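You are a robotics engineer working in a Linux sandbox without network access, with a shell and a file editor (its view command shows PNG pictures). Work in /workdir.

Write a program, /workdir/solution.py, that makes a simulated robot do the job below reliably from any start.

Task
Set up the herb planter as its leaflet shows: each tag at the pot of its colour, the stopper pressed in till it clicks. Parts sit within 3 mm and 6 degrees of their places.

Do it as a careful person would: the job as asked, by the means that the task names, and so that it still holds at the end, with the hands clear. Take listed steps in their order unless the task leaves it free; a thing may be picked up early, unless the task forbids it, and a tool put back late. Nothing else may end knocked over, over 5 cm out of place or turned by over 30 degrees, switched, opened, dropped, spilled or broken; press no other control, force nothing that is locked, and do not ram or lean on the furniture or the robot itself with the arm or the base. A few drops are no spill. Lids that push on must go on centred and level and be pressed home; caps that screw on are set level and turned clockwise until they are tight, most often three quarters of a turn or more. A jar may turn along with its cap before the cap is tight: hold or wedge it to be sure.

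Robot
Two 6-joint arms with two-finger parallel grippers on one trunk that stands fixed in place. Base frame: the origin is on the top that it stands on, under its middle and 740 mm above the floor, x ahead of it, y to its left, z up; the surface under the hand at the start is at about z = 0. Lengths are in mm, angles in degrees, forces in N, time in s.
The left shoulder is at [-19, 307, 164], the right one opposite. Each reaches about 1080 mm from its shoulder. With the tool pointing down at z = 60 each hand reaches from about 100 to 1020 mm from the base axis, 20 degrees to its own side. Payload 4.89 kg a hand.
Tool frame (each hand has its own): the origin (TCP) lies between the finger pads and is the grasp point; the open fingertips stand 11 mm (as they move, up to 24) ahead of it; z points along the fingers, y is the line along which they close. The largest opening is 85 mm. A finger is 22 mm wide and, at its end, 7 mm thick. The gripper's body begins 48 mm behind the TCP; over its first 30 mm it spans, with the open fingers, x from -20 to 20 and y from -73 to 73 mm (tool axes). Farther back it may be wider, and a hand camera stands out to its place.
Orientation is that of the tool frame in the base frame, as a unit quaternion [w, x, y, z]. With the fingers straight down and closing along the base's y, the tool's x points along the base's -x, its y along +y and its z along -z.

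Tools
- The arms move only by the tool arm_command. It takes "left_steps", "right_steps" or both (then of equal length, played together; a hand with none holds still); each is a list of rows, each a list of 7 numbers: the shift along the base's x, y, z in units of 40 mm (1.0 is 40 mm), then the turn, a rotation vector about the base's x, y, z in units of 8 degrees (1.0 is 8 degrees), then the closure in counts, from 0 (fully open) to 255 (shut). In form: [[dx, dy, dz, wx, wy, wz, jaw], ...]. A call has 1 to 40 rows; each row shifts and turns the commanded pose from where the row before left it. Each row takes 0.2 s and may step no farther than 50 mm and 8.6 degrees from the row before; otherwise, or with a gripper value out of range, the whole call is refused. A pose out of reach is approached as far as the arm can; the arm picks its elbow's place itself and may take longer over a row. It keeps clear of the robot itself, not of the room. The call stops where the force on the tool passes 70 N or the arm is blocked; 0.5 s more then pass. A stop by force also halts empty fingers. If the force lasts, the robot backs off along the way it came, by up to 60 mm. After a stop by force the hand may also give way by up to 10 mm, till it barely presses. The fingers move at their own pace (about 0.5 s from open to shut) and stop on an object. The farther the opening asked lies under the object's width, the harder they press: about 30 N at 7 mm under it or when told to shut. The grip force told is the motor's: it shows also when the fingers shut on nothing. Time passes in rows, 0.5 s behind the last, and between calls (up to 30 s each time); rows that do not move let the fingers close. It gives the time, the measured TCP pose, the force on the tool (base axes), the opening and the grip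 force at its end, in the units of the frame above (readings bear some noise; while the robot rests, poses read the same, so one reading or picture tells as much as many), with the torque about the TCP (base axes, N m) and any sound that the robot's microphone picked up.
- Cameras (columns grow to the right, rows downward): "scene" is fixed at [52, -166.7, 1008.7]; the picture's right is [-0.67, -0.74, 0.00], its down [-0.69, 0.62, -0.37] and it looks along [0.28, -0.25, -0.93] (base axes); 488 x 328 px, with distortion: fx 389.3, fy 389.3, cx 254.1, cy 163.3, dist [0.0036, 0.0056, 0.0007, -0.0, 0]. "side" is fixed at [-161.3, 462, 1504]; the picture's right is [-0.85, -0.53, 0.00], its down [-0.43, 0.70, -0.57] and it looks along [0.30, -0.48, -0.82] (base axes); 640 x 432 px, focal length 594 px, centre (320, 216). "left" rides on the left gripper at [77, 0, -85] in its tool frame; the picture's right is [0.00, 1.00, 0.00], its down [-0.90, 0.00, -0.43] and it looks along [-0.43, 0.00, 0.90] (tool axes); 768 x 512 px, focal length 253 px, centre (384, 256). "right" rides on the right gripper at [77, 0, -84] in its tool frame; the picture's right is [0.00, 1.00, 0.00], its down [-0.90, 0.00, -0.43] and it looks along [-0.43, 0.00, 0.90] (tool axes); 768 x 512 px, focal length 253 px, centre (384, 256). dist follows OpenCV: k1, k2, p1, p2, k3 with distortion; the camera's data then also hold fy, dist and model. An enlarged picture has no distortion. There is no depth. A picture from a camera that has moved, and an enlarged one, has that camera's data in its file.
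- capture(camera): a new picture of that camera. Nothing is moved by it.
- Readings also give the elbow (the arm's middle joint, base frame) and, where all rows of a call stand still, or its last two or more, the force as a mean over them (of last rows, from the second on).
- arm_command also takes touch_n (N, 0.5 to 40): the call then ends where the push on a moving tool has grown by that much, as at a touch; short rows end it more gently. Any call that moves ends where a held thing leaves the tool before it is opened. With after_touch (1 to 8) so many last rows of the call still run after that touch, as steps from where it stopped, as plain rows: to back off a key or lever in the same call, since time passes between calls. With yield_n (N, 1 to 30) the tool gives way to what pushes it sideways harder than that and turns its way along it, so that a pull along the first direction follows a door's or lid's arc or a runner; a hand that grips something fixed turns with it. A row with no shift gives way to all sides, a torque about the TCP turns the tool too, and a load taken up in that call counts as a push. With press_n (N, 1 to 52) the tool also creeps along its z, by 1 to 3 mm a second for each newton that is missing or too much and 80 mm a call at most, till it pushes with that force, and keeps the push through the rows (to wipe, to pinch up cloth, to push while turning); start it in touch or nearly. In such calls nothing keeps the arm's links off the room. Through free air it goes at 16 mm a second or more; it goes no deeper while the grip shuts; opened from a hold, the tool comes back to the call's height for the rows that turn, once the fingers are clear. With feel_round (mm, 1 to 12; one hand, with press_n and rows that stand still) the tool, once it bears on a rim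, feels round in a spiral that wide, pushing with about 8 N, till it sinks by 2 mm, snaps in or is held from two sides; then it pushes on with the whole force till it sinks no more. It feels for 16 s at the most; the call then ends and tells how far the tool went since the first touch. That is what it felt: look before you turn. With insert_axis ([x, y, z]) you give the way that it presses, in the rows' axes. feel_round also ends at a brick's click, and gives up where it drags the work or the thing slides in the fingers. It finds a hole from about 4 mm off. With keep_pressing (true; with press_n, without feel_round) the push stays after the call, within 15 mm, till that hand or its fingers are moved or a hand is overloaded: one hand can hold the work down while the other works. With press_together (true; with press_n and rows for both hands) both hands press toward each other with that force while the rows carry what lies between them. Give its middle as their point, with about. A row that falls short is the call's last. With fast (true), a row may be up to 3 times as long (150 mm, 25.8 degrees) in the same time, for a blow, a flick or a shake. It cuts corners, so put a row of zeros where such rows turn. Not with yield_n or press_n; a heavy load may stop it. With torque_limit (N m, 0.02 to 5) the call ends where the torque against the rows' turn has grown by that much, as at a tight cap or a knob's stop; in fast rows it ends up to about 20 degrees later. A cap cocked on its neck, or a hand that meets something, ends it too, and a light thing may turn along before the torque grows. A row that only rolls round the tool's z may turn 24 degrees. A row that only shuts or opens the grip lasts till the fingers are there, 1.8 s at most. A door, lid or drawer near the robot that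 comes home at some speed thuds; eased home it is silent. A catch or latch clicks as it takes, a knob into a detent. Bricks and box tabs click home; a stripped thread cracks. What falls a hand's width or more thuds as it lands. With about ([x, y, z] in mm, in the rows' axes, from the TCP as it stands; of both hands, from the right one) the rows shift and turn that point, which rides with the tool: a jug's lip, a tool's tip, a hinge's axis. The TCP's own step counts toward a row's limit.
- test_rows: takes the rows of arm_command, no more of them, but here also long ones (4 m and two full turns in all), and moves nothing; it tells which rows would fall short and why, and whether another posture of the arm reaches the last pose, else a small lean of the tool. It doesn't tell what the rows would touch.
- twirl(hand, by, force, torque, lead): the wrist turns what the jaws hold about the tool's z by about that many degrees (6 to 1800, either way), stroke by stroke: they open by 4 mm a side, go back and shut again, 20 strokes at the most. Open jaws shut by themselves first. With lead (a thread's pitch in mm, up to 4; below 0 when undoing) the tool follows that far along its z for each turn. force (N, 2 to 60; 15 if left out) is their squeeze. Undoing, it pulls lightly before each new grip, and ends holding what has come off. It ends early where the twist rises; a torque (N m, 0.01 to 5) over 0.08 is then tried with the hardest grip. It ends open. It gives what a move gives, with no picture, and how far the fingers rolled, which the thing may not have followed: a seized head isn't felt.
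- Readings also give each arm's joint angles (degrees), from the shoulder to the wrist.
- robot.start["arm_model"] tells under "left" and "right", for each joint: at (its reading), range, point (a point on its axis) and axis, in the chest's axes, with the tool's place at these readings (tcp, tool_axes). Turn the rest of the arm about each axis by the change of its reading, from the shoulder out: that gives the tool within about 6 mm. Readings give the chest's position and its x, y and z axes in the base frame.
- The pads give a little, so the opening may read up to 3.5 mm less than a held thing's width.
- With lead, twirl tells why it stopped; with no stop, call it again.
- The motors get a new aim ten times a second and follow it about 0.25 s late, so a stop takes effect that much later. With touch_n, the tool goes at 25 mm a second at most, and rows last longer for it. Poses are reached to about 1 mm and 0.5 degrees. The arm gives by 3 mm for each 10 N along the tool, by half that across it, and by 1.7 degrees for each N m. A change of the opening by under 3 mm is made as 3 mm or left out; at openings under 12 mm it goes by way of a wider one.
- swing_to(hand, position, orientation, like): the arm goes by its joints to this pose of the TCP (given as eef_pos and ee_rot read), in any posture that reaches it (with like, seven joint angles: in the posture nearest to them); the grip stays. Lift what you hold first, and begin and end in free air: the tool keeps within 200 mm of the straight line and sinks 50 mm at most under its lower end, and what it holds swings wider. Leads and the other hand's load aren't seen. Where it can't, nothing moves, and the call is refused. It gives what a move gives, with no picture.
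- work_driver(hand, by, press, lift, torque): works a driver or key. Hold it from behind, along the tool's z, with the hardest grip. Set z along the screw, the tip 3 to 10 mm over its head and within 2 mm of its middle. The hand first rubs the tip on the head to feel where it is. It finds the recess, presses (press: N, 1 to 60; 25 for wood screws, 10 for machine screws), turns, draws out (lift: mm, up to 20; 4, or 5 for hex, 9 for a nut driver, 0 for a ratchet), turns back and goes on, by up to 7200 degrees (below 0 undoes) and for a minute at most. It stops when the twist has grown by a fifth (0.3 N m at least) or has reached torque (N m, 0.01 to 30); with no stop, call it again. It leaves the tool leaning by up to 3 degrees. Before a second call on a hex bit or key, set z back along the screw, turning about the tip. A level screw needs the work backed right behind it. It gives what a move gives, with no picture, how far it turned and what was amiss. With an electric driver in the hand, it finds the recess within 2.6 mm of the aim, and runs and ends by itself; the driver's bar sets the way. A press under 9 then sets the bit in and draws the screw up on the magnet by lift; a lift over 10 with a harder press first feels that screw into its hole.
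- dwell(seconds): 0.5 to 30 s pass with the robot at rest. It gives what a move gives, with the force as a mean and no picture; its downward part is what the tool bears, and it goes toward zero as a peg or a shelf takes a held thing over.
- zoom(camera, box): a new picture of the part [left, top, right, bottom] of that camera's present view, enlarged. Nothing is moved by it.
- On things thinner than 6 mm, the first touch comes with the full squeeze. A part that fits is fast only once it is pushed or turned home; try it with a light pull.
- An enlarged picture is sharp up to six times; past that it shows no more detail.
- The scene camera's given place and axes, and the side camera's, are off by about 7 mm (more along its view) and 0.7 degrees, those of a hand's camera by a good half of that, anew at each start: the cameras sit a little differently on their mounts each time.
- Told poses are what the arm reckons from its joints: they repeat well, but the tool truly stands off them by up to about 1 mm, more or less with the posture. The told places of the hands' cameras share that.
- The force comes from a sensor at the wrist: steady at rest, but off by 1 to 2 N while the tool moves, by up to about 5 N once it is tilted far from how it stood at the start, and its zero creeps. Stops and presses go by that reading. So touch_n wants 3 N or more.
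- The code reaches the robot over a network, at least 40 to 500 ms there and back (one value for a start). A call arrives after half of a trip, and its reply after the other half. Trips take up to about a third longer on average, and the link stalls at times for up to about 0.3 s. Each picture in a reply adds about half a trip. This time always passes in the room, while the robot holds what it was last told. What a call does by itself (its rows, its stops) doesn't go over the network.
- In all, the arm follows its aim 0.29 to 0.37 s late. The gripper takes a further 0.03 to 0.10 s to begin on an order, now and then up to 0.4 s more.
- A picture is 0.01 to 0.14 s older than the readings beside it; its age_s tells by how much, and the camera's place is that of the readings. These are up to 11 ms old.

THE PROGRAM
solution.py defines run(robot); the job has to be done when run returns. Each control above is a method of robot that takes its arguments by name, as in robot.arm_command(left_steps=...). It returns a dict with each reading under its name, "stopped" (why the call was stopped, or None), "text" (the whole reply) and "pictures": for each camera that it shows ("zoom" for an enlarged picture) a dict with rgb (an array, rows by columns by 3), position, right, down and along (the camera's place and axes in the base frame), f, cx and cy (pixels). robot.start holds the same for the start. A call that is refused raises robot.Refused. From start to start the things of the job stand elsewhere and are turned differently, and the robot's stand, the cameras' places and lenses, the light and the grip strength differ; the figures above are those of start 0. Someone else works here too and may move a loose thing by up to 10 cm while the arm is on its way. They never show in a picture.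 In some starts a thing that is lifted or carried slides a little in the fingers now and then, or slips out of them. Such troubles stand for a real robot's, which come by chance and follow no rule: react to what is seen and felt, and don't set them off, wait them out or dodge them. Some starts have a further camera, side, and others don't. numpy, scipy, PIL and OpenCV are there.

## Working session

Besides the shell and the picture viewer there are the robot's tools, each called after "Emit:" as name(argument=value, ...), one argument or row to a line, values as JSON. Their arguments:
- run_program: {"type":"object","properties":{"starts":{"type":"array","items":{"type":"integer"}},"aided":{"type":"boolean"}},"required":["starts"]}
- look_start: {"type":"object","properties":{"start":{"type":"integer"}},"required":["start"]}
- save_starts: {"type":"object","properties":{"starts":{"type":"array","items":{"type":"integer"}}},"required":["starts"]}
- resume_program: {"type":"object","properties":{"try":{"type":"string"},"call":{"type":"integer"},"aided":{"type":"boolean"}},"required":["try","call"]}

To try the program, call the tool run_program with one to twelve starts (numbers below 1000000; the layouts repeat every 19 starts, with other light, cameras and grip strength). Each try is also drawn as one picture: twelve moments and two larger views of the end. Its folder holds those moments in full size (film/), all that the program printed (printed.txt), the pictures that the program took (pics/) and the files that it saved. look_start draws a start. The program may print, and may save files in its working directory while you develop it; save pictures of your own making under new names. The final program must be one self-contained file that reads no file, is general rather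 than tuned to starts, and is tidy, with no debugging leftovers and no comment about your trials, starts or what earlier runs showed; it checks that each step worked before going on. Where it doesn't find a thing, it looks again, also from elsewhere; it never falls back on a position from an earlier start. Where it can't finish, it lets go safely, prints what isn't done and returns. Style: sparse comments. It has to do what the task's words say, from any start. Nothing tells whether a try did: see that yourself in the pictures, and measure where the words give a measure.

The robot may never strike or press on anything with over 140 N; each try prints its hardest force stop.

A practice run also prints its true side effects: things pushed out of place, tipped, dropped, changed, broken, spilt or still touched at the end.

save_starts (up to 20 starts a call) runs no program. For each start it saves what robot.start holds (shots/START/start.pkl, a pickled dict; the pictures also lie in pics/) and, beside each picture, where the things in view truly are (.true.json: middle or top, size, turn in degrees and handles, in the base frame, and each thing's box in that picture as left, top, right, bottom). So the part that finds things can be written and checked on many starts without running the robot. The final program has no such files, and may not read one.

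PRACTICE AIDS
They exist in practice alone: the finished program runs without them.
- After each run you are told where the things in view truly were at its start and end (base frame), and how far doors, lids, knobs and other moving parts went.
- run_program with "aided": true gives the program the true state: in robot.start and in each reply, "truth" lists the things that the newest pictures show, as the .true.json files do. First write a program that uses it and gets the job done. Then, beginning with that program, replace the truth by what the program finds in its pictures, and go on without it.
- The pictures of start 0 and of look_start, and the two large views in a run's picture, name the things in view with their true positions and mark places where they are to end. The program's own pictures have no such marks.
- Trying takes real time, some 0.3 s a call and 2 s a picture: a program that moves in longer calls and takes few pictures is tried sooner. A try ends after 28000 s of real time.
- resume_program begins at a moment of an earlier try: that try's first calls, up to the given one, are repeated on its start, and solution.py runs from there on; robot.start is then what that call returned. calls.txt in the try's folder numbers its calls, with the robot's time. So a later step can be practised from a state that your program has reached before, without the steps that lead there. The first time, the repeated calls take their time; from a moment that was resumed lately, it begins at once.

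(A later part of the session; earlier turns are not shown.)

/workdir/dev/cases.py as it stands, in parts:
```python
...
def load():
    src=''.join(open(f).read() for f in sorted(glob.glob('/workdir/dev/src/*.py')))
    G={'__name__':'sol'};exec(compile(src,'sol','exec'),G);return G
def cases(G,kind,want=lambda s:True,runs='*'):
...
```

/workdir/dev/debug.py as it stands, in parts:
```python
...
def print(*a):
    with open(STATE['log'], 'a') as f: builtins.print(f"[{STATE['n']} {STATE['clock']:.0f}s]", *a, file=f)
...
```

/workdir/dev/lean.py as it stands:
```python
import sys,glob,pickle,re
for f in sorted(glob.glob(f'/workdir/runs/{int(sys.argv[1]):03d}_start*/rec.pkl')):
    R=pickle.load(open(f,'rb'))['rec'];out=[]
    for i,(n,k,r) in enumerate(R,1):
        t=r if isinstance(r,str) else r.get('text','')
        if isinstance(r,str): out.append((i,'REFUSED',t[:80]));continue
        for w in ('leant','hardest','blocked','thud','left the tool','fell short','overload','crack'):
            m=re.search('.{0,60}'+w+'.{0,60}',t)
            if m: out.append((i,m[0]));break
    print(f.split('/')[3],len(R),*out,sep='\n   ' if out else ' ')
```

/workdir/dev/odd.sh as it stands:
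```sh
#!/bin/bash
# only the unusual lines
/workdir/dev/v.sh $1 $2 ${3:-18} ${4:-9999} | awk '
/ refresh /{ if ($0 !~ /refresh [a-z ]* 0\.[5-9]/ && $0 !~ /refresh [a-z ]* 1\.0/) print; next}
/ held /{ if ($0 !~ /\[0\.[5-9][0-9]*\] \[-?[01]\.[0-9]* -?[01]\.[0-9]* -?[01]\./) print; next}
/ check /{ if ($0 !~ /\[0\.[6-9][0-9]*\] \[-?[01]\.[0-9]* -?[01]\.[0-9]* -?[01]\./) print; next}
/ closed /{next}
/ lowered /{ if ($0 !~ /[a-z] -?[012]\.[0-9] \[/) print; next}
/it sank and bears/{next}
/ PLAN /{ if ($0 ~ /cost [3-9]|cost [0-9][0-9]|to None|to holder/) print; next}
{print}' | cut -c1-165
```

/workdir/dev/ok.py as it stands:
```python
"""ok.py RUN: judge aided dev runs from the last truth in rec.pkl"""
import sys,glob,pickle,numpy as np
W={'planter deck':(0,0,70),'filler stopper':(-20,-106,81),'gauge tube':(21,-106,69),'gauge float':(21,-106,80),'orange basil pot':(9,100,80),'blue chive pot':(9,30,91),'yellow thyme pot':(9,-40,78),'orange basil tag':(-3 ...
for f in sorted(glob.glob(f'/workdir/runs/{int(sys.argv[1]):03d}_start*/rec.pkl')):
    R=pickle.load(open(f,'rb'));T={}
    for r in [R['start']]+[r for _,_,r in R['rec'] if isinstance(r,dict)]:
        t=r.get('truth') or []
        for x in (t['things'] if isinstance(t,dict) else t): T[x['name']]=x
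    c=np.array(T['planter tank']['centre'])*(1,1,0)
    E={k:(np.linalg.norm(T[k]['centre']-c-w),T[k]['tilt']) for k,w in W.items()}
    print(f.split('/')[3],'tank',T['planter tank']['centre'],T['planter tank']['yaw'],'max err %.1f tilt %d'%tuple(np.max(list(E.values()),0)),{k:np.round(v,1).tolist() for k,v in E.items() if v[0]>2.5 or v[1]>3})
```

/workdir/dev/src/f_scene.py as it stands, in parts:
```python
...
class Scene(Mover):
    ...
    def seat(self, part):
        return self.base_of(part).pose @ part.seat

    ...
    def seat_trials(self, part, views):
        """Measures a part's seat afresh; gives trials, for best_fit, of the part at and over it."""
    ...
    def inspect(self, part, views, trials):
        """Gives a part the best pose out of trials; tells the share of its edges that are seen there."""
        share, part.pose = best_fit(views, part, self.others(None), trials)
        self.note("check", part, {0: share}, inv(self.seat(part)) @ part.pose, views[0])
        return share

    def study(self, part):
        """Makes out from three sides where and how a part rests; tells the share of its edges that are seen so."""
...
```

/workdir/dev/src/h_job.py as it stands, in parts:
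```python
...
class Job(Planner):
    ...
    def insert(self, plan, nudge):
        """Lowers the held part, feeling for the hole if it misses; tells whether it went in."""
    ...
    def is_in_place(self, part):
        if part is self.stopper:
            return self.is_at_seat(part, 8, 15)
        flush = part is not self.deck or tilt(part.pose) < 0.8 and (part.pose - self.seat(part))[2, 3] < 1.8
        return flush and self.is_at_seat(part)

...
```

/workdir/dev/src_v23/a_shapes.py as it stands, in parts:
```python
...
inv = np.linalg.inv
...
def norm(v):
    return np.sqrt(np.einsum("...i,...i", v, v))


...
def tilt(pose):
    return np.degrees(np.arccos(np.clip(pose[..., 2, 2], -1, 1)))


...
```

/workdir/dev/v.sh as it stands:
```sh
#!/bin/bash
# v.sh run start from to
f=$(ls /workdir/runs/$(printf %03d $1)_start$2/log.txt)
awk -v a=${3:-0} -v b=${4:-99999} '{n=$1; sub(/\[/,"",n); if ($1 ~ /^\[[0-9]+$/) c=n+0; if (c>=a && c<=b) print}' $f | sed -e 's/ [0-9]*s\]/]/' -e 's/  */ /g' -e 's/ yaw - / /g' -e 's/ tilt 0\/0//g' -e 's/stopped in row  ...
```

Emit:
run_program(
  starts=[57,62,63,67,68],
  aided=true,
)

```text
start 57: the program ran to its end; ended at 783 s after 328 calls; force stops 0; side effects: none; picture: runs/024_start57/film.png
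truly, at the start (base frame, mm): planter deck middle [302.0, -355.0, 9.0], turned -90.0 degrees; orange basil pot middle [309.0, -116.0, 46.0], turned -33.0 degrees; orange basil tag middle [238.0, -611.0, 27.0], turned -89.0 degrees; blue chive pot middle [426.0, -145.0, 57.0], turned -35.0 degrees; blue chive tag middle [239.0, -666.0, 27.0], turned -89.0 degrees; yellow thyme pot middle [162.0, -204.0, 44.0], turned -142.0 degrees; yellow thyme tag middle [237.0, -556.0, 27.0], turned -89.0 degrees; gauge tube middle [374.0, -727.0, 31.0], turned 70.0 degrees; gauge float middle [300.0, -609.0, 41.0], turned -89.0 degrees; filler stopper middle [417.0, -746.0, 12.0], turned 95.0 degrees; return spring middle [428.0, 103.0, 40.0], turned -90.0 degrees; planter parts holder middle [270.0, -610.0, 12.0], turned -89.0 degrees; return spring middle [428.0, 157.0, 40.0], turned -90.0 degrees; post cap middle [333.0, 125.0, 10.0], turned -90.0 degrees; spring holder middle [428.0, 130.0, 16.0], turned -90.0 degrees; palm grip middle [263.0, 140.0, 17.0], turned -90.0 degrees
truly, at the end (base frame, mm): planter deck middle [433.0, -360.0, 70.0], turned -90.0 degrees; orange basil pot middle [442.0, -260.0, 80.0], turned -63.0 degrees; orange basil tag middle [399.0, -260.0, 82.0], turned -90.0 degrees; blue chive pot middle [441.0, -330.0, 91.0], turned -66.0 degrees; blue chive tag middle [399.0, -330.0, 82.0], turned -90.0 degrees; yellow thyme pot middle [442.0, -399.0, 78.0], turned -57.0 degrees; yellow thyme tag middle [400.0, -400.0, 82.0], turned 90.0 degrees; gauge tube middle [454.0, -465.0, 69.0], turned 158.0 degrees; gauge float middle [454.0, -465.0, 80.0], turned -49.0 degrees; filler stopper middle [413.0, -466.0, 81.0], turned 56.0 degrees
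[145 335s] Fitting the thyme pot: what the hand held has slipped out
[201 464s] Fitting the basil tag: what the hand held has slipped out
[239 536s] Fitting the chive tag: what the hand held has slipped out
[328 783s] The planter is set up.

start 62: the program ran to its end; ended at 1163 s after 432 calls; force stops 0; side effects: none; picture: runs/024_start62/film.png
truly, at the start (base frame, mm): planter deck middle [151.0, -162.0, 9.0], turned -161.0 degrees; orange basil pot middle [369.0, 144.0, 46.0], turned 79.0 degrees; orange basil tag middle [322.0, -420.0, 27.0], turned -88.0 degrees; blue chive pot middle [371.0, 54.0, 57.0], turned -1.0 degrees; blue chive tag middle [324.0, -475.0, 27.0], turned -88.0 degrees; yellow thyme pot middle [277.0, 124.0, 44.0], turned 103.0 degrees; yellow thyme tag middle [320.0, -365.0, 27.0], turned -88.0 degrees; gauge tube middle [236.0, -311.0, 31.0], turned 136.0 degrees; gauge float middle [384.0, -418.0, 41.0], turned -88.0 degrees; filler stopper middle [343.0, -532.0, 12.0], turned -136.0 degrees; herb planter leaflet middle [646.0, -131.0, 133.0], turned -90.0 degrees; planter parts holder middle [354.0, -419.0, 12.0], turned -88.0 degrees; planter tank middle [433.0, -160.0, 34.0], turned -90.0 degrees; return spring middle [428.0, 303.0, 40.0], turned -90.0 degrees
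truly, at the end (base frame, mm): planter deck middle [433.0, -159.0, 70.0], turned -90.0 degrees; orange basil pot middle [443.0, -58.0, 80.0], turned -76.0 degrees; orange basil tag middle [401.0, -60.0, 82.0], turned -90.0 degrees; blue chive pot middle [442.0, -129.0, 91.0], turned -8.0 degrees; blue chive tag middle [401.0, -129.0, 82.0], turned 90.0 degrees; yellow thyme pot middle [442.0, -199.0, 78.0], turned 64.0 degrees; yellow thyme tag middle [400.0, -200.0, 82.0], turned -90.0 degrees; gauge tube middle [454.0, -266.0, 69.0], turned 156.0 degrees; gauge float middle [454.0, -266.0, 80.0], turned 85.0 degrees; filler stopper middle [413.0, -265.0, 81.0], turned 105.0 degrees
[53 170s] Fitting the stopper: things do not stand as they did
[67 213s] Fitting the stopper: the fingers did not get around the stopper
[83 260s] Fitting the stopper: what the hand held has slipped out
[167 460s] Fitting the float: what the hand held has slipped out
[232 622s] Fitting the basil pot: what the hand held has slipped out
[272 730s] Fitting the chive pot: what the hand held has slipped out
[368 970s] Fitting the chive tag: what the hand held has slipped out
[432 1162s] The planter is set up.

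start 63: the program ran to its end; ended at 800 s after 325 calls; force stops 0; side effects: none; picture: runs/024_start63/film.png
truly, at the start (base frame, mm): planter deck middle [221.0, -162.0, 9.0], turned 38.0 degrees; orange basil pot middle [355.0, 186.0, 46.0], turned 122.0 degrees; orange basil tag middle [297.0, -415.0, 27.0], turned -98.0 degrees; blue chive pot middle [450.0, 70.0, 57.0], turned -132.0 degrees; blue chive tag middle [290.0, -469.0, 27.0], turned -98.0 degrees; yellow thyme pot middle [244.0, 65.0, 44.0], turned -124.0 degrees; yellow thyme tag middle [305.0, -361.0, 27.0], turned -98.0 degrees; gauge tube middle [516.0, -460.0, 31.0], turned 138.0 degrees; gauge float middle [359.0, -424.0, 41.0], turned -98.0 degrees; filler stopper middle [399.0, -541.0, 12.0], turned 84.0 degrees; planter tank middle [433.0, -160.0, 34.0], turned -90.0 degrees; planter parts holder middle [329.0, -419.0, 12.0], turned -98.0 degrees; herb planter leaflet middle [645.0, -62.0, 133.0], turned -91.0 degrees; return spring middle [428.0, 303.0, 40.0], turned -90.0 degrees
truly, at the end (base frame, mm): planter deck middle [432.0, -159.0, 70.0], turned -90.0 degrees; orange basil pot middle [442.0, -59.0, 80.0], turned 92.0 degrees; orange basil tag middle [400.0, -59.0, 82.0], turned -90.0 degrees; blue chive pot middle [442.0, -129.0, 91.0], turned -152.0 degrees; blue chive tag middle [399.0, -129.0, 82.0], turned 90.0 degrees; yellow thyme pot middle [441.0, -199.0, 78.0], turned -136.0 degrees; yellow thyme tag middle [400.0, -199.0, 82.0], turned -90.0 degrees; gauge tube middle [454.0, -265.0, 69.0], turned 118.0 degrees; gauge float middle [455.0, -265.0, 80.0], turned -28.0 degrees; filler stopper middle [412.0, -265.0, 81.0], turned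 175.0 degrees
[51 143s] Fitting the stopper: what the hand held has slipped out
[195 483s] Fitting the thyme pot: things do not stand as they did
[255 614s] Fitting the basil tag: what the hand held has slipped out
[325 800s] The planter is set up.

start 67: the program ran to its end; ended at 1284 s after 531 calls; force stops 0; side effects: none; picture: runs/024_start67/film.png
truly, at the start (base frame, mm): planter deck middle [180.0, -148.0, 9.0], turned -12.0 degrees; orange basil pot middle [283.0, 21.0, 46.0], turned -169.0 degrees; orange basil tag middle [314.0, -415.0, 27.0], turned -88.0 degrees; blue chive pot middle [444.0, 38.0, 57.0], turned -86.0 degrees; blue chive tag middle [316.0, -470.0, 27.0], turned -88.0 degrees; yellow thyme pot middle [177.0, 4.0, 44.0], turned 102.0 degrees; yellow thyme tag middle [311.0, -360.0, 27.0], turned -88.0 degrees; gauge tube middle [174.0, -308.0, 31.0], turned -153.0 degrees; gauge float middle [375.0, -413.0, 41.0], turned -88.0 degrees; filler stopper middle [382.0, -541.0, 12.0], turned 14.0 degrees; planter parts holder middle [346.0, -414.0, 12.0], turned -88.0 degrees; planter tank middle [433.0, -160.0, 34.0], turned -90.0 degrees; herb planter leaflet middle [620.0, -150.0, 133.0], turned -93.0 degrees
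truly, at the end (base frame, mm): planter deck middle [433.0, -160.0, 70.0], turned -90.0 degrees; orange basil pot middle [442.0, -60.0, 80.0], turned -156.0 degrees; orange basil tag middle [399.0, -60.0, 82.0], turned -88.0 degrees; blue chive pot middle [442.0, -130.0, 91.0], turned -83.0 degrees; blue chive tag middle [399.0, -131.0, 82.0], turned 90.0 degrees; yellow thyme pot middle [443.0, -200.0, 78.0], turned -51.0 degrees; yellow thyme tag middle [400.0, -200.0, 82.0], turned -89.0 degrees; gauge tube middle [455.0, -266.0, 69.0], turned -106.0 degrees; gauge float middle [455.0, -266.0, 80.0], turned -27.0 degrees; filler stopper middle [414.0, -266.0, 81.0], turned 125.0 degrees
[27 96s] Fitting the deck: what the hand held has slipped out
[73 200s] Fitting the stopper: what the hand held has slipped out
[145 365s] Fitting the gauge tube: what the hand held has slipped out
[206 503s] Fitting the basil pot: what the hand held has slipped out
[245 590s] Fitting the chive pot: what the hand held has slipped out
[260 630s] Fitting the chive pot: things do not stand as they did
[275 674s] Fitting the chive pot: the fingers did not get around the chive pot
[289 706s] Fitting the chive pot: the fingers did not get around the chive pot

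start 68: the program ran to its end; ended at 977 s after 384 calls; force stops 0; side effects: none; picture: runs/024_start68/film.png
truly, at the start (base frame, mm): planter deck middle [238.0, -110.0, 9.0], turned -90.0 degrees; orange basil pot middle [437.0, 186.0, 46.0], turned -66.0 degrees; orange basil tag middle [292.0, -409.0, 27.0], turned -62.0 degrees; blue chive pot middle [329.0, 128.0, 57.0], turned 52.0 degrees; blue chive tag middle [317.0, -457.0, 27.0], turned -62.0 degrees; yellow thyme pot middle [163.0, 123.0, 44.0], turned 111.0 degrees; yellow thyme tag middle [266.0, -360.0, 27.0], turned -62.0 degrees; gauge tube middle [114.0, -162.0, 31.0], turned -81.0 degrees; gauge float middle [347.0, -380.0, 41.0], turned -62.0 degrees; filler stopper middle [372.0, -429.0, 26.0], turned -62.0 degrees; planter parts holder middle [320.0, -394.0, 12.0], turned -62.0 degrees; planter tank middle [383.0, -110.0, 34.0], turned -90.0 degrees; herb planter leaflet middle [562.0, -180.0, 133.0], turned -89.0 degrees
truly, at the end (base frame, mm): planter deck middle [382.0, -110.0, 70.0], turned -90.0 degrees; orange basil pot middle [392.0, -10.0, 80.0], turned -85.0 degrees; orange basil tag middle [349.0, -10.0, 82.0], turned -93.0 degrees; blue chive pot middle [391.0, -81.0, 91.0], turned 31.0 degrees; blue chive tag middle [349.0, -80.0, 82.0], turned 90.0 degrees; yellow thyme pot middle [391.0, -150.0, 78.0], turned 139.0 degrees; yellow thyme tag middle [350.0, -150.0, 82.0], turned -90.0 degrees; gauge tube middle [403.0, -216.0, 69.0], turned -59.0 degrees; gauge float middle [403.0, -216.0, 80.0], turned 96.0 degrees; filler stopper middle [362.0, -216.0, 81.0], turned 26.0 degrees
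[58 181s] Fitting the stopper: what the hand held has slipped out
[117 303s] Fitting the float: what the hand held has slipped out
[136 347s] Fitting the float: the fingers did not close on the float
[239 597s] Fitting the thyme pot: what the hand held has slipped out
[249 616s] Fitting the thyme pot: the thyme pot is not where it seemed to be
[306 775s] Fitting the basil tag: what the hand held has slipped out
[384 977s] The planter is set up.
```

```bash
cd /workdir && python dev/ok.py 24; python dev/lean.py 24 | cut -c1-200; dev/odd.sh 24 57 239 | cut -c1-170;  echo ====; dev/odd.sh 24 63 255 | cut -c1-170; echo ====; dev/odd.sh 24 62 368 | cut -c1-170
```

```text
024_start57 tank [433.0, -360.0, 34.0] -90.0 max err 1.0 tilt 0 {}
024_start62 tank [433.0, -160.0, 34.0] -90.0 max err 2.2 tilt 0 {}
024_start63 tank [433.0, -160.0, 34.0] -90.0 max err 1.4 tilt 0 {}
024_start67 tank [433.0, -160.0, 34.0] -90.0 max err 1.4 tilt 0 {}
024_start68 tank [383.0, -109.0, 34.0] -90.0 max err 2.2 tilt 0 {}
024_start57
   328
   (145, 'heard: thud')
024_start62
   432
   (272, 'heard: thud')
024_start63
   325
   (255, 'heard: thud')
024_start67
   531
   (206, 'heard: thud')
   (245, 'heard: thud')
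   (407, 'heard: thud')
024_start68
   384
   (117, 'heard: thud')
   (239, 'heard: thud')
[239] DROP chive tag 5
[239] >> the held thing left the tool []
[239] Fitting the chive tag: what the hand held has slipped out
[243] identify chive tag 0.47 [356.1 -637. 2.3] | err [-0.9 1. -0.7] yaw -0.6 tilt 90/90
[249] identify chive tag 0.58 [356. -637.4 2.4] | err [-1. 0.6 -0.6] yaw -0.4 tilt 90/90
[249] check chive tag [0.89] [296.3 -63.1 -56.9 30. 110. 110. ] | err [-1. 0.6 -0.6] yaw -0.4 tilt 90/90 | err [-0.8 0.3 -0.7] yaw 0.2
[249] shove chive tag right [30. 52. 0.] 1.8
[257] identify chive tag 0.48 [380.2 -596.8 2.3] | err [-1.8 1.2 -0.7] yaw 0.3 tilt 90/90
[263] identify chive tag 0.52 [380.8 -597.3 2.4] | err [-1.2 0.7 -0.6] yaw 0.3 tilt 90/90
[263] check chive tag [0.79] [256.5 -38.3 -57. 29.4 110.4 110.4] | err [-1.2 0.7 -0.6] yaw 0.3 tilt 90/90 | err [-0.8 0.3 -0.7] yaw 0.2
[263] PLAN chive tag right cost 14.7 lean -90 w40 hand [0. -22.6 40.5] to None [240. -219.4 2.4]
[288] identify chive tag 0.56 [239.2 -196.4 2.4] | err [-0.8 -0.4 -0.6] yaw -0.1 tilt 90/90
[288] check chive tag [0.85] [-111.8 -159.7 -57.5 -69.4 -69.2 69. ] | err [-0.8 -0.4 -0.6] yaw -0.0 tilt 90/90 | err [-0.8 0.3 -0.7] yaw 0.2
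[288] PLAN chive tag left cost 8.8 lean -50 w40 hand [0. -21.7 47.1] to deck [399.1 -329.8 59.9]
[295] calibrated deck left [0.3 -3.5 -5.5 0.2 -0. 0.1]
[321] check gauge tube [0.6] [-0.4 -0. 5.3 0.6 -0.9 -0. ] | err [-1.7 0.2 5. ] tilt 1/0 | err [-1.5 0.3 -0.6] yaw 0.1
[327] identify gauge tube 0.12 [541.7 -403.2 10.3] | err [87.7 61.8 -58.7] tilt 86/0
[328] The planter is set up.
[328] cpu 122
====
[255] DROP basil tag 4
[255] >> the held thing left the tool ['heard: thud']
[255] Fitting the basil tag: what the hand held has slipped out
[259] identify basil tag 0.38 [296.9 -415.2 27. ] | err [-1.1 -0.2 -0. ] yaw 0.2
[265] identify basil tag 0.34 [296.7 -414.7 27. ] | err [-1.3 0.3 0. ] yaw -1.3
[265] check basil tag [0.52] [355.8 -102.4 -54.2 -0. -0.1 -10.8] | err [-1.3 0.3 0. ] yaw -1.8 | err [-0.8 1. -0.9] yaw -0.0
[265] check basil tag [0.55] [355.9 -102.5 -54.1 -0. -0.1 -10.8] | err [-1.3 0.3 0. ] yaw -1.8 | err [-0.8 1. -0.9] yaw -0.0
[283] PLAN chive tag left cost 3.1 lean -30 w5 hand [23.5 -0. 54.2] to deck [399.4 -128.5 59.4]
[298] lowered chive tag 22.1 [-0.1 -0.4 1.6]
[299] >> it sank and bears again, or is held from two sides []
[299] felt chive tag 5.4
[306] check float [0.54] [-0.2 0.6 7.2 -1.5 -0.7 -0. ] | err [-1.2 -0.5 6.5] tilt 2/0 | err [-0.2 -0.9 -1. ] yaw -0.3
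[312] identify float 0.48 [453.9 -264. 80. ] | err [-1.1 1. 0. ]
[312] check float [0.57] [-1.3 1.9 0.7 -0.1 -0. 90. ] | err [-1.1 0.9 0. ] | err [-1.1 -0.4 -1. ] yaw 0.0
[312] check thyme tag [0.63] [0.8 1.1 2.6 -0.8 0.4 -0. ] | err [-0.2 -1.3 2.1] yaw -0.1 tilt 1/0 | err [-0.6 -0.4 -0.9] yaw -0.1
[318] identify thyme tag 0.30 [398.3 -199.7 82. ] | err [-1.7 -0.7 0. ] yaw -0.9
[318] check thyme tag [0.56] [0.1 0.1 0.5 -0. -0. -0.6] | err [-1.7 -0.6 0.1] yaw -0.4 | err [-1. -0.3 -0.9] yaw 0.3
[318] check thyme tag [0.59] [0.2 0.1 0.6 -0. -0. -0.7] | err [-1.7 -0.7 0.1] yaw -0.4 | err [-1. -0.3 -0.9] yaw 0.3
[318] check basil tag [0.65] [-0.2 -0. 2.5 -2.1 0.1 -0.4] | err [-1. -0.3 2.3] yaw -0.4 tilt 2/0 | err [-0.7 -0.4 -0.9] yaw 0.0
[318] check chive tag [0.76] [0.8 0.4 3.3 -0.9 0.5 -0.3] | err [0.1 -1.4 2.9] yaw -0.4 tilt 1/0 | err [-0.6 -0.4 -0.9] yaw -0.0
[324] identify chive tag 0.43 [398.8 -127.8 82. ] | err [-0.2 1.2 -0. ] yaw 0.3
[325] The planter is set up.
[325] cpu 151
====
[368] DROP chive tag 2
[368] >> the held thing left the tool []
[368] Fitting the chive tag: what the hand held has slipped out
[372] identify chive tag 0.55 [325.4 -475. 27. ] | err [1.4 -1. -0. ] yaw -0.7
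[378] identify chive tag 0.46 [323.9 -475. 27. ] | err [-0.1 -1. 0. ] yaw 0.3
[378] check chive tag [0.68] [346.6 -78.5 -54.6 0.1 -0.1 -177.8] | err [-0.1 -1. 0. ] yaw 0.1 | err [2.7 0.4 -0.4] yaw -0.1
[378] PLAN chive tag left cost 4.6 lean -30 w5 hand [23.5 -0. 54.2] to deck [402.8 -128.6 60.1]
[389] held chive tag [0.44] [-0.2 -0.8 -0.7 0.5 0. 0.2] | err [0.3 1.5 1.3] yaw 0.1 tilt 0/2 
[400] check float [0.5] [0.2 0.2 7.4 -1. -0.3 -0. ] | err [3.3 1.7 7.5] tilt 1/0 | err [2.4 0.7 -0.3] yaw 0.0
[406] identify float 0.41 [455. -266.2 80. ] | err [1. -0.2 -0. ]
[406] check float [0.5] [0. 0. -0.4 -0.2 -0. -0. ] | err [-0.3 0.1 -0.4] | err [-0.3 -0.9 -0.4] yaw -0.0
[406] check float [0.58] [0.8 4.1 -3.5 1.9 0. -0. ] | err [2.5 -0.7 -3.5] tilt 2/0 | err [-0.3 -0.9 -0.4] yaw -0.0
[406] check basil pot [0.51] [-2.8 0.9 0.5 -1.5 0.6 0. ] | err [1.6 0.8 0.7] tilt 2/0 | err [0.7 -0.6 -0.5] yaw 0.1
[413] identify basil pot 0.06 [444.4 -44.6 123.8] | err [1.4 13.4 43.8]
[413] check basil tag [0.65] [-0.2 -0.7 9.2 -0.4 -0.1 0.3] | err [0.8 1.9 9. ] yaw 0.3 | err [2.4 0.7 -0.7] yaw 0.0
[419] identify basil tag 0.44 [400.2 -59.3 82. ] | err [-0.8 0.7 -0. ] yaw 0.5
[425] identify float 0.65 [454.1 -265.9 80. ] | err [0.1 0.1 -0. ]
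[431] identify float 0.61 [454. -265.6 80. ] | err [-0. 0.4 -0. ]
[432] The planter is set up.
[432] cpu 170
```

```bash
cd /workdir && dev/odd.sh 24 67 245 | cut -c1-170 | grep -v "identify\|rival"
```

```text
[245] DROP chive pot 3
[245] >> the held thing left the tool ['heard: thud']
[245] Fitting the chive pot: what the hand held has slipped out
[255] check chive pot [0.44] [-240.7 -92.6 -15.2 74.8 26.4 32.5] | err [3.7 4.6 3.2] tilt 78/90 | err [0.6 0.2 -0.8] yaw -0.3
[255] check chive pot [0.45] [-240.8 -92.5 -15.3 74.8 26.4 32.6] | err [3.8 4.6 3.1] tilt 78/90 | err [0.6 0.2 -0.8] yaw -0.3
[255] PLAN chive pot right cost 4.0 lean -60 w56 hand [0. -13.4 64.7] to deck [443.8 -130.8 33.7]
[260] refresh chive pot 0.38 [308.7 74.6 30.1] | err [3.7 3.6 3.1] tilt 78/90
[260] Fitting the chive pot: things do not stand as they did
[266] check chive pot [0.41] [-224.7 -191.9 -15.1 23.1 99.5 122.8] | err [-1.9 -1. 3.2] tilt 78/90 | err [0.6 0.2 -0.8] yaw -0.3
[266] check chive pot [0.44] [-224.6 -192. -15.1 23. 99.6 122.9] | err [-1.9 -1.1 3.2] tilt 78/90 | err [0.6 0.2 -0.8] yaw -0.3
[271] refresh chive pot 0.43 [303.1 70. 30.2] | err [-1.9 -1. 3.2] tilt 78/90
[274] refresh chive pot 0.39 [303.1 69.9 30.2] | err [-1.9 -1.1 3.2] tilt 78/91
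[274] blocked chive pot 18.7
[275] Fitting the chive pot: the fingers did not get around the chive pot
[281] check chive pot [0.4] [-223.5 -192.7 -15.2 -74.6 23.5 -12.6] | err [-2.2 -2.2 3.2] tilt 78/90 | err [0.6 0.2 -0.8] yaw -0.3
[281] check chive pot [0.43] [-223.5 -192.7 -15.1 -74.6 23.5 -12.6] | err [-2.2 -2.2 3.2] tilt 78/90 | err [0.6 0.2 -0.8] yaw -0.3
[281] PLAN chive pot left cost 3.2 lean 30 w56 hand [0. 2.4 68.1] to deck [443.8 -130.8 33.7]
[285] refresh chive pot 0.42 [302.9 69.8 30.2] | err [-2.1 -2.2 3.2] tilt 78/90
[288] refresh chive pot 0.39 [302.8 69.8 30.2] | err [0.8 0.8 0.2] tilt 78/78
[288] blocked chive pot 32.2
[289] Fitting the chive pot: the fingers did not get around the chive pot
[295] check chive pot [0.42] [-233. -106.8 -15.2 73.8 30.2 37.3] | err [0.2 -1.3 3.2] tilt 78/90 | err [0.6 0.2 -0.8] yaw -0.3
[295] check chive pot [0.77] [-231.2 -103. -6.2 86.2 30.6 31.4] | err [-0.3 -0.3 0.4] tilt 90/90 | err [0.6 0.2 -0.8] yaw -0.3
[295] PLAN chive pot left cost 4.8 lean 60 w56 hand [0. 10.6 65.4] to deck [443.8 -130.8 33.7]
[324] DROP thyme pot 1
[324] >> the held thing left the tool []
[324] Fitting the thyme pot: what the hand held has slipped out
[340] check thyme pot [0.77] [-447.8 -124.7 -15.2 70.2 40.5 49.9] | err [1.1 0. 0.4] tilt 78/77 | err [0. 1.1 -0.7] yaw -0.2
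[369] DROP thyme tag 0
[369] >> the held thing left the tool []
[369] Fitting the thyme tag: what the hand held has slipped out
[379] check thyme tag [0.84] [159.8 -89.5 -54.5 0. -0.2 -174.7] | err [0.3 0.5 -0. ] yaw 0.2 | err [0.1 1. -0.8] yaw -0.1
[407] DROP basil tag 5
[407] >> the held thing left the tool ['heard: thud']
[407] Fitting the basil tag: what the hand held has slipped out
[417] check basil tag [0.75] [397.6 -9.1 -34.2 89.6 8.2 8.2] | err [1.3 0.6 -0.9] yaw 0.3 tilt 90/90 | err [0.7 -0.1 -1. ] yaw -0.2
[417] shove basil tag right [-50. 86.6 0. ] 43.9
[433] check basil tag [0.79] [315.2 -57.6 -34.1 89.6 8.7 8.7] | err [1. 0.8 -0.9] yaw -0.0 tilt 90/90 | err [0.7 -0.1 -1. ] yaw -0.2
[433] PLAN basil tag left cost 11.7 lean -90 w40 hand [0. -22.6 40.5] to None [240. -199.1 2.4]
[447] held basil tag [0.54] [0.1 7.9 -1.8 0.1 0. 0. ] | err [0.4 -3.8 -3.3] yaw -0.7 tilt 90/83 
[451] lowered basil tag -3.9 [-0.8 -0.4 1.2]
[460] check basil tag [0.84] [136.4 -160.3 -56.7 -69.6 -69.6 69.1] | err [0.5 0.1 -0.7] yaw -0.2 tilt 90/90 | err [0.7 -0.1 -1. ] yaw -0.2
[460] PLAN basil tag left cost 7.6 lean -50 w40 hand [0. -21.7 47.1] to deck [401. -60. 59.4]
[476] lowered basil tag 18.6 [-1.8 0. -0.7]
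[477] >> it sank and bears again, or is held from two sides []
[477] felt basil tag 1.9
[480] PLAN chive tag left cost 3.4 lean -30 w5 hand [23.5 -0. 54.2] to deck [399.7 -128.2 59.2]
[491] DROP chive tag 0
[491] >> the held thing left the tool []
[491] Fitting the chive tag: what the hand held has slipped out
[501] check chive tag [0.88] [342.7 -84.6 -53.7 0.1 -0.2 -176.9] | err [0.4 0.1 -0. ] yaw 0.1 | err [0.6 0.8 -1.3] yaw 0.0
[501] PLAN chive tag left cost 4.9 lean -30 w5 hand [23.5 -0. 54.2] to deck [399.7 -128.2 59.2]
[516] lowered chive tag 17.7 [1. -1.5 -1.5]
[517] >> it sank and bears again, or is held from two sides []
[517] felt chive tag 1.0
[524] check float [0.6] [-0.1 -0. 6.3 1. -1.1 0. ] | err [-0.4 0.5 5.7] tilt 2/0 | err [0.7 -0.4 -1.1] yaw 0.3
[531] The planter is set up.
[531] cpu 201
```

```bash
cd /workdir && cat > /tmp/t3.py <<'E'
import sys;sys.path.insert(0,'/workdir/dev')
from cases import *
np.set_printoptions(suppress=True,precision=1,linewidth=170)
G=load();globals().update({k:v for k,v in G.items() if k not in('__name__',)})
for s,job,part,views in cases(G,'inspect',lambda s:len(s['views'])==2 and s['part']=='stopper',runs='02[1-4]'):
    out=[]
    for p in job.parts[1:]: p.pose=job.seat(p);p.fitted=True
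    for p in job.parts[1:]:
        sh=job.inspect(p,views,job.seat_trials(p,views));e=(inv(job.seat(p))@p.pose)[:3,3]
        out.append(f"{sh:.2f}"+('' if job.is_in_place(p) and sh>.45 else f'!{e[2]:.0f}'));p.pose=job.seat(p)
    t=s['truth']['deck'][0]
    print(s['id'],[v.arm.name[0] for v in views],[round(float(norm(v.eye-job.deck.centre))) for v in views],job.deck.centre-t['centre'],*out,flush=True)
E
OMP_NUM_THREADS=1 timeout 570 python /tmp/t3.py
```

```text
21:42:36 ['r', 'r'] [258, 331] [-0.2 -0.8 -0.6] 0.00!0 0.00!0 0.00!0 0.00!0 0.00!0 0.00!0 0.00!0 0.00!0 0.00!0
21:42:36 ['r', 'r'] [258, 331] [-0.2 -0.8 -0.6] 0.00!0 0.00!0 0.00!0 0.00!0 0.00!0 0.00!0 0.00!0 0.00!0 0.00!0
21:42:209 ['r', 'r'] [270, 249] [-0.2 -0.3 -0.2] 0.89 0.67 0.71 0.94 0.96 0.88 0.68 0.68 0.74
21:45:237 ['r', 'r'] [271, 253] [-0.  -0.7 -0.2] 0.89 0.59 0.51 0.96 0.97 0.94 0.77 0.76 0.81
21:46:242 ['l', 'l'] [263, 265] [-0.1  0.4 -0.5] 0.93 0.79 0.77 0.86 0.96 0.87 0.71 0.68 0.71
21:55:251 ['l', 'l'] [274, 260] [ 0.2  1.2 -0.9] 0.93 0.80 0.79 0.97 0.97 0.89 0.78 0.78 0.86
21:56:276 ['r', 'r'] [263, 264] [-0.3 -0.9 -0.8] 0.92 0.69 0.78 0.94 0.97 0.95 0.86 0.74 0.87
21:58:224 ['l', 'l'] [280, 262] [ 0.7 -0.2 -1.5] 0.88 0.59 0.65 0.81 0.91 0.86 0.64 0.62!10 0.61
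22:47:216 ['l', 'l'] [259, 273] [-0.2 -0.1 -1.8] 0.94 0.83 0.79 0.94 0.97 0.95 0.81 0.83 0.79
22:48:223 ['l', 'l'] [284, 270] [-0.  -0.4 -0.4] 0.86 0.69 0.46 0.95 0.94 0.85 0.74 0.78 0.82
22:49:229 ['l', 'l'] [276, 260] [ 1.2  0.2 -1.1] 0.92 0.77 0.79 0.93 0.96 0.92 0.87 0.92 0.87
22:50:207 ['l', 'l'] [266, 252] [ 0.4 -0.1 -1.7] 0.88 0.78 0.80 0.86 0.95 0.89 0.76 0.91 0.91
22:51:241 ['l', 'l'] [256, 278] [ 0.3 -0.1 -1.1] 0.95 0.80 0.86 0.94 0.94 0.95 0.86 0.86 0.79
22:52:241 ['l', 'l'] [271, 256] [-0.7 -0.1 -1.4] 0.88 0.73 0.75 0.61 0.75 0.80 0.67!4 0.69 0.77!3
22:53:230 ['l', 'l'] [269, 268] [ 1.9  1.1 -0.5] 0.93 0.65 0.76 0.95 0.98 0.87 0.77 0.86 0.84
22:54:228 ['l', 'l'] [271, 273] [-0.3 -0.4 -0.8] 0.93 0.84 0.88 0.93 0.92 0.91 0.92 0.74 0.85
22:59:234 ['l', 'l'] [273, 258] [ 0.2  0.2 -1.4] 0.88 0.75 0.51 0.95 0.96 0.85 0.75 0.90 0.86
22:60:208 ['l', 'l'] [277, 262] [ 0.1 -0.6 -0.9] 0.88 0.72 0.69 0.94 0.96 0.91 0.74 0.87 0.85
22:65:265 ['r', 'r'] [266, 269] [ 0.8 -0.3 -0.8] 0.93 0.79 0.85 0.92 0.97 0.92 0.75 0.75 0.83
23:61:259 ['l', 'l'] [278, 262] [-0.3 -0.7 -1.4] 0.88 0.62 0.67 0.95 0.93 0.85 0.80 0.69 0.71
23:64:351 ['r', 'r'] [280, 261] [ 0.3  0.  -1.3] 0.88 0.77 0.82 0.96 0.95 0.87 0.83 0.92 0.90
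23:66:312 ['l', 'l'] [264, 265] [ 0.7  2.5 -1.1] 0.93 0.71 0.83 0.90 0.96 0.95 0.80 0.79 0.69
23:68:297 ['l', 'l'] [281, 266] [ 0.3  0.1 -0.9] 0.92 0.74 0.74 0.94 0.95 0.90 0.88 0.67 0.81
24:57:318 ['l', 'r'] [280, 264] [-1.5  0.3 -0.7] 0.79 0.59!5 0.71 0.75 0.69 0.85 0.66 0.65 0.63
24:62:398 ['l', 'l'] [281, 263] [ 2.4  0.7 -0.5] 0.86 0.69 0.50!7 0.59 0.69 0.85 0.57 0.65!9 0.64!14
24:63:304 ['l', 'l'] [279, 263] [-0.3 -0.6 -0.6] 0.88 0.68 0.54!7 0.81 0.75 0.87 0.64!2 0.67!4 0.79
24:67:522 ['l', 'l'] [277, 260] [ 0.7 -0.4 -1. ] 0.92 0.72 0.61 0.92 0.98 0.91 0.76 0.84 0.79
24:68:381 ['l', 'l'] [281, 266] [-0.2  0.5 -0.7] 0.92 0.76 0.75 0.94 0.95 0.91 0.79 0.82 0.86
```

```bash
cd /workdir && for s in 57 62 63 67 68; do grep -h calibrated runs/023_start$s/log.txt runs/024_start$s/log.txt | cut -c1-120; done; dev/v.sh 24 62 18 84 | cut -c1-190
```

```text
[17 46s]   calibrated deck right [-3.3 -6.2  3.5 -0.6  0.2 -0.4]
[162 376s]   calibrated deck left [ 1.1 -4.9 -6.1  0.1 -0.1  0. ]
[17 47s]   calibrated deck right [-2.8 -5.7  3.5 -0.5  0.1 -0.4]
[295 691s]   calibrated deck left [ 0.3 -3.5 -5.5  0.2 -0.   0.1]
[17 52s]   calibrated deck right [ 0.8  2.7 -4.8  0.2 -0.   0.1]
[78 245s]   calibrated deck left [-2.  -0.9 -4.9  0.2 -0.1 -0.2]
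[17 52s]   calibrated deck right [ 0.9  2.7 -4.8  0.2 -0.   0.1]
[49 158s]   calibrated deck left [-2.4 -2.6 -5.  -0.1  0.  -0.1]
[17 47s]   calibrated deck right [-3.   0.7  3.5 -0.1  0.2  0.2]
[75 234s]   calibrated deck left [ 4.7 -1.  -3.7  0.2  0.4 -0. ]
[17 47s]   calibrated deck right [-3.2  0.7  3.4 -0.   0.3  0.2]
[68 202s]   calibrated deck left [ 3.9 -1.1 -3.6  0.3  0.5 -0. ]
[17 46s]   calibrated deck right [ 1.   2.5  5.4  0.   0.1 -0.1]
[116 335s]   calibrated deck left [ 4.4  0.4 -1.5 -0.2 -0.2 -0.2]
[17 46s]   calibrated deck right [ 1.   2.9  5.3  0.1  0.1 -0.2]
[90 255s]   calibrated deck left [ 3.8  0.3 -1.7 -0.3 -0.2 -0.2]
[17 50s]   calibrated deck right [-0.8 -4.1  1.   0.1  0.3  0. ]
[48 159s]   calibrated deck left [-0.3  2.4 -5.8 -0.   0.3  0. ]
[17 50s]   calibrated deck right [-1.  -4.   0.9  0.1  0.3  0. ]
[48 156s]   calibrated deck left [-0.2  2.1 -6.  -0.1  0.3 -0. ]
[21] refresh deck 0.93 [150.4 -161. 7.7] | err [-0.6 1. -1.3] yaw 0.0
[24] refresh deck 0.97 [150.3 -161.2 7.5] | err [-0.7 0.8 -1.5] yaw -0.0
[25] closed deck 20.8
[28] held deck [0.86] [-0.2 -0.4 -0.1 -0.1 0. 0. ] | err [-0.9 0.2 -1. ] yaw -0.4 
[28] refresh tank 0.80 [431.7 -158.9 34.3] | err [-1.3 1.1 0.3] yaw 0.1
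[30] held deck [0.96] [0.1 0.1 0.2 0.1 -0. -0.1] | err [-1.2 0.5 -1.2] yaw 0.1 
[32] lowered deck 1.4 [0. 0.4 -1. ]
[35] check deck [0.95] [-0.2 0.5 -0.6 0.1 0.1 0. ] | err [-0.8 0.3 -1.3] yaw 0.1 | err [-1.3 1.1 0.3] yaw 0.1
[42] identify stopper 0.73 [343.3 -529.7 12. ] | err [0.3 2.3 -0. ]
[42] check stopper [0.84] [264.9 -69.7 -68.9 -0. 0. 89.9] | err [0.3 2.3 -0. ] | err [-0.8 0.3 -0.7] yaw 0.1
[42] PLAN stopper left cost 3.7 lean 30 w24 hand [0. 3.5 36.6] to deck [412.4 -264.7 68.8]
[49] calibrated deck left [-2.4 -2.6 -5. -0.1 0. -0.1]
[53] refresh stopper 0.24 [343.3 -529.8 12. ] | err [73.3 8.2 0. ]
[53] rival stopper 0.72 [268.9 -534.8 12. ] | err [-1.1 3.2 0. ] 0.02 0.96
[53] refresh holder 0.73 [353.9 -417.5 11.3] | err [-0.1 1.5 -0.7] yaw 0.3
[53] Fitting the stopper: things do not stand as they did
[59] identify stopper 0.46 [271.6 -537.4 12. ] | err [1.6 0.6 -0. ]
[59] check stopper [0.52] [287.6 -145.9 -56.6 60.7 -81.2 -81.2] | err [0.3 -3. 0.2] tilt 90/0 | err [-0.7 0.3 -0.7] yaw 0.1
[59] check stopper [0.56] [287.6 -145.9 -56.5 60.7 -81.2 -81.2] | err [0.3 -3. 0.3] tilt 90/0 | err [-0.7 0.3 -0.7] yaw 0.1
[59] PLAN stopper left cost 5.2 lean 60 w24 hand [0. 17.5 32.4] to deck [412.4 -264.7 68.8]
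[63] refresh stopper 0.41 [270.3 -540.8 12.3] | err [0.3 -2.8 0.3] tilt 90/0
[63] rival stopper 0.69 [270.4 -539.5 12. ] | err [0.4 -1.5 0. ] 0.85 0.96
[66] refresh stopper 0.38 [270.5 -540.7 12.3] | err [0.5 -2.7 0.3] tilt 90/0
[66] rival stopper 0.38 [270. -539.4 12. ] | err [0. -1.4 0. ] 0.78 0.97
[66] refresh holder 0.57 [353.9 -417.5 11.3] | err [-0.1 1.5 -0.7] yaw 0.3
[66] blocked stopper -0.0
[67] Fitting the stopper: the fingers did not get around the stopper
[73] identify stopper 0.49 [269. -538.1 12. ] | err [-1. -0.1 -0. ]
[73] check stopper [0.51] [273.2 -143.9 -68.8 -0. -0. 89.9] | err [-1. -0.1 -0. ] | err [-0.7 0.3 -0.7] yaw 0.1
[73] check stopper [0.55] [273.2 -143.9 -68.9 -0. -0. 89.9] | err [-1.1 -0.2 -0.1] | err [-0.7 0.3 -0.7] yaw 0.1
[73] PLAN stopper left cost 1.8 lean -40 w24 hand [0. -6.9 35.7] to deck [412.4 -264.7 68.8]
[77] refresh stopper 0.79 [269.9 -539.1 12. ] | err [-0.1 -1.1 -0. ]
[80] refresh stopper 0.56 [269.8 -539.1 12. ] | err [-0.2 -1.1 -0. ]
[80] rival stopper 0.41 [269.7 -539.1 12. ] | err [-0.3 -1.1 0. ] 0.81 0.97
[81] closed stopper 22.4
[83] DROP stopper 3
[83] >> the held thing left the tool []
[83] Fitting the stopper: what the hand held has slipped out
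```

```bash
cd /workdir && cat > /tmp/t4.py <<'E'
import sys;sys.path.insert(0,'/workdir/dev')
from cases import *
np.set_printoptions(suppress=True,precision=1,linewidth=170)
G=load();globals().update({k:v for k,v in G.items() if k not in('__name__',)})
seen=set()
for s,job,part,views in cases(G,'inspect',lambda s:len(s['views'])==3 and s['part']=='stopper' and s['id'] not in seen and not seen.add(s['id']),runs='02[1-4]'):
    job.look_round=lambda *a:views
    try: sh=job.study(part)
    except Trouble as e: print(s['id'],e);continue
    t=s['true'];e=part.centre-t['centre']
    if sh<.75 or len({v.arm for v in views})>1 or abs(tilt(part.pose)-t['tilt'])>10:
        print(s['id'],''.join(v.arm.name[0] for v in views),[round(float(norm(v.eye-part.centre))) for v in views],round(sh,2),'tilt',round(float(tilt(part.pose))),t['tilt'],e,'BAD'*bool(norm(e)>5 or abs(tilt(part.pose)-t['tilt'])>10),flush=True)
print(len(seen))
E
OMP_NUM_THREADS=1 timeout 570 python /tmp/t4.py
```

```text
21:58:36 rrr [183, 183, 182] 0.66 tilt 0 0 [ 0.6 -0.3 -0. ] 
22:54:36 rrr [188, 187, 187] 0.64 tilt 0 0 [-0.3  0.9 -0.1] 
22:59:36 rrr [186, 185, 186] 0.71 tilt 0 0 [-0.2 -0.1 -0. ] 
22:59:52 lll [184, 183, 185] 0.56 tilt 0 0 [ 0.1 -0.  -0.2] 
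22:65:36 rrr [190, 189, 190] 0.72 tilt 1 0 [ 0.4 -0.1 -1.5] 
23:62:94 lll [195, 196, 197] 0.59 tilt 88 90 [ 0.8 -1.5 -2.3] 
23:63:96 lll [191, 187, 190] 0.53 tilt 90 90 [1.8 3.9 0.2] 
23:63:114 lll [190, 192, 191] 0.64 tilt 90 90 [-1.7  2.2  0.3] 
24:62:55 lll [193, 192, 196] 0.54 tilt 90 0 [-0.4 -2.3  0.2] BAD
24:62:69 lll [190, 190, 189] 0.56 tilt 0 0 [-1.1 -0.2 -0.1] 
24:62:89 lll [190, 189, 188] 0.7 tilt 180 180 [ 2.9  2.  -0. ] 
24:62:113 lll [192, 189, 191] 0.69 tilt 90 90 [ 2.6 -0.5 -0. ] 
24:67:79 rrr [184, 186, 185] 0.71 tilt 90 90 [1.4 0.5 0.1] 
55
```

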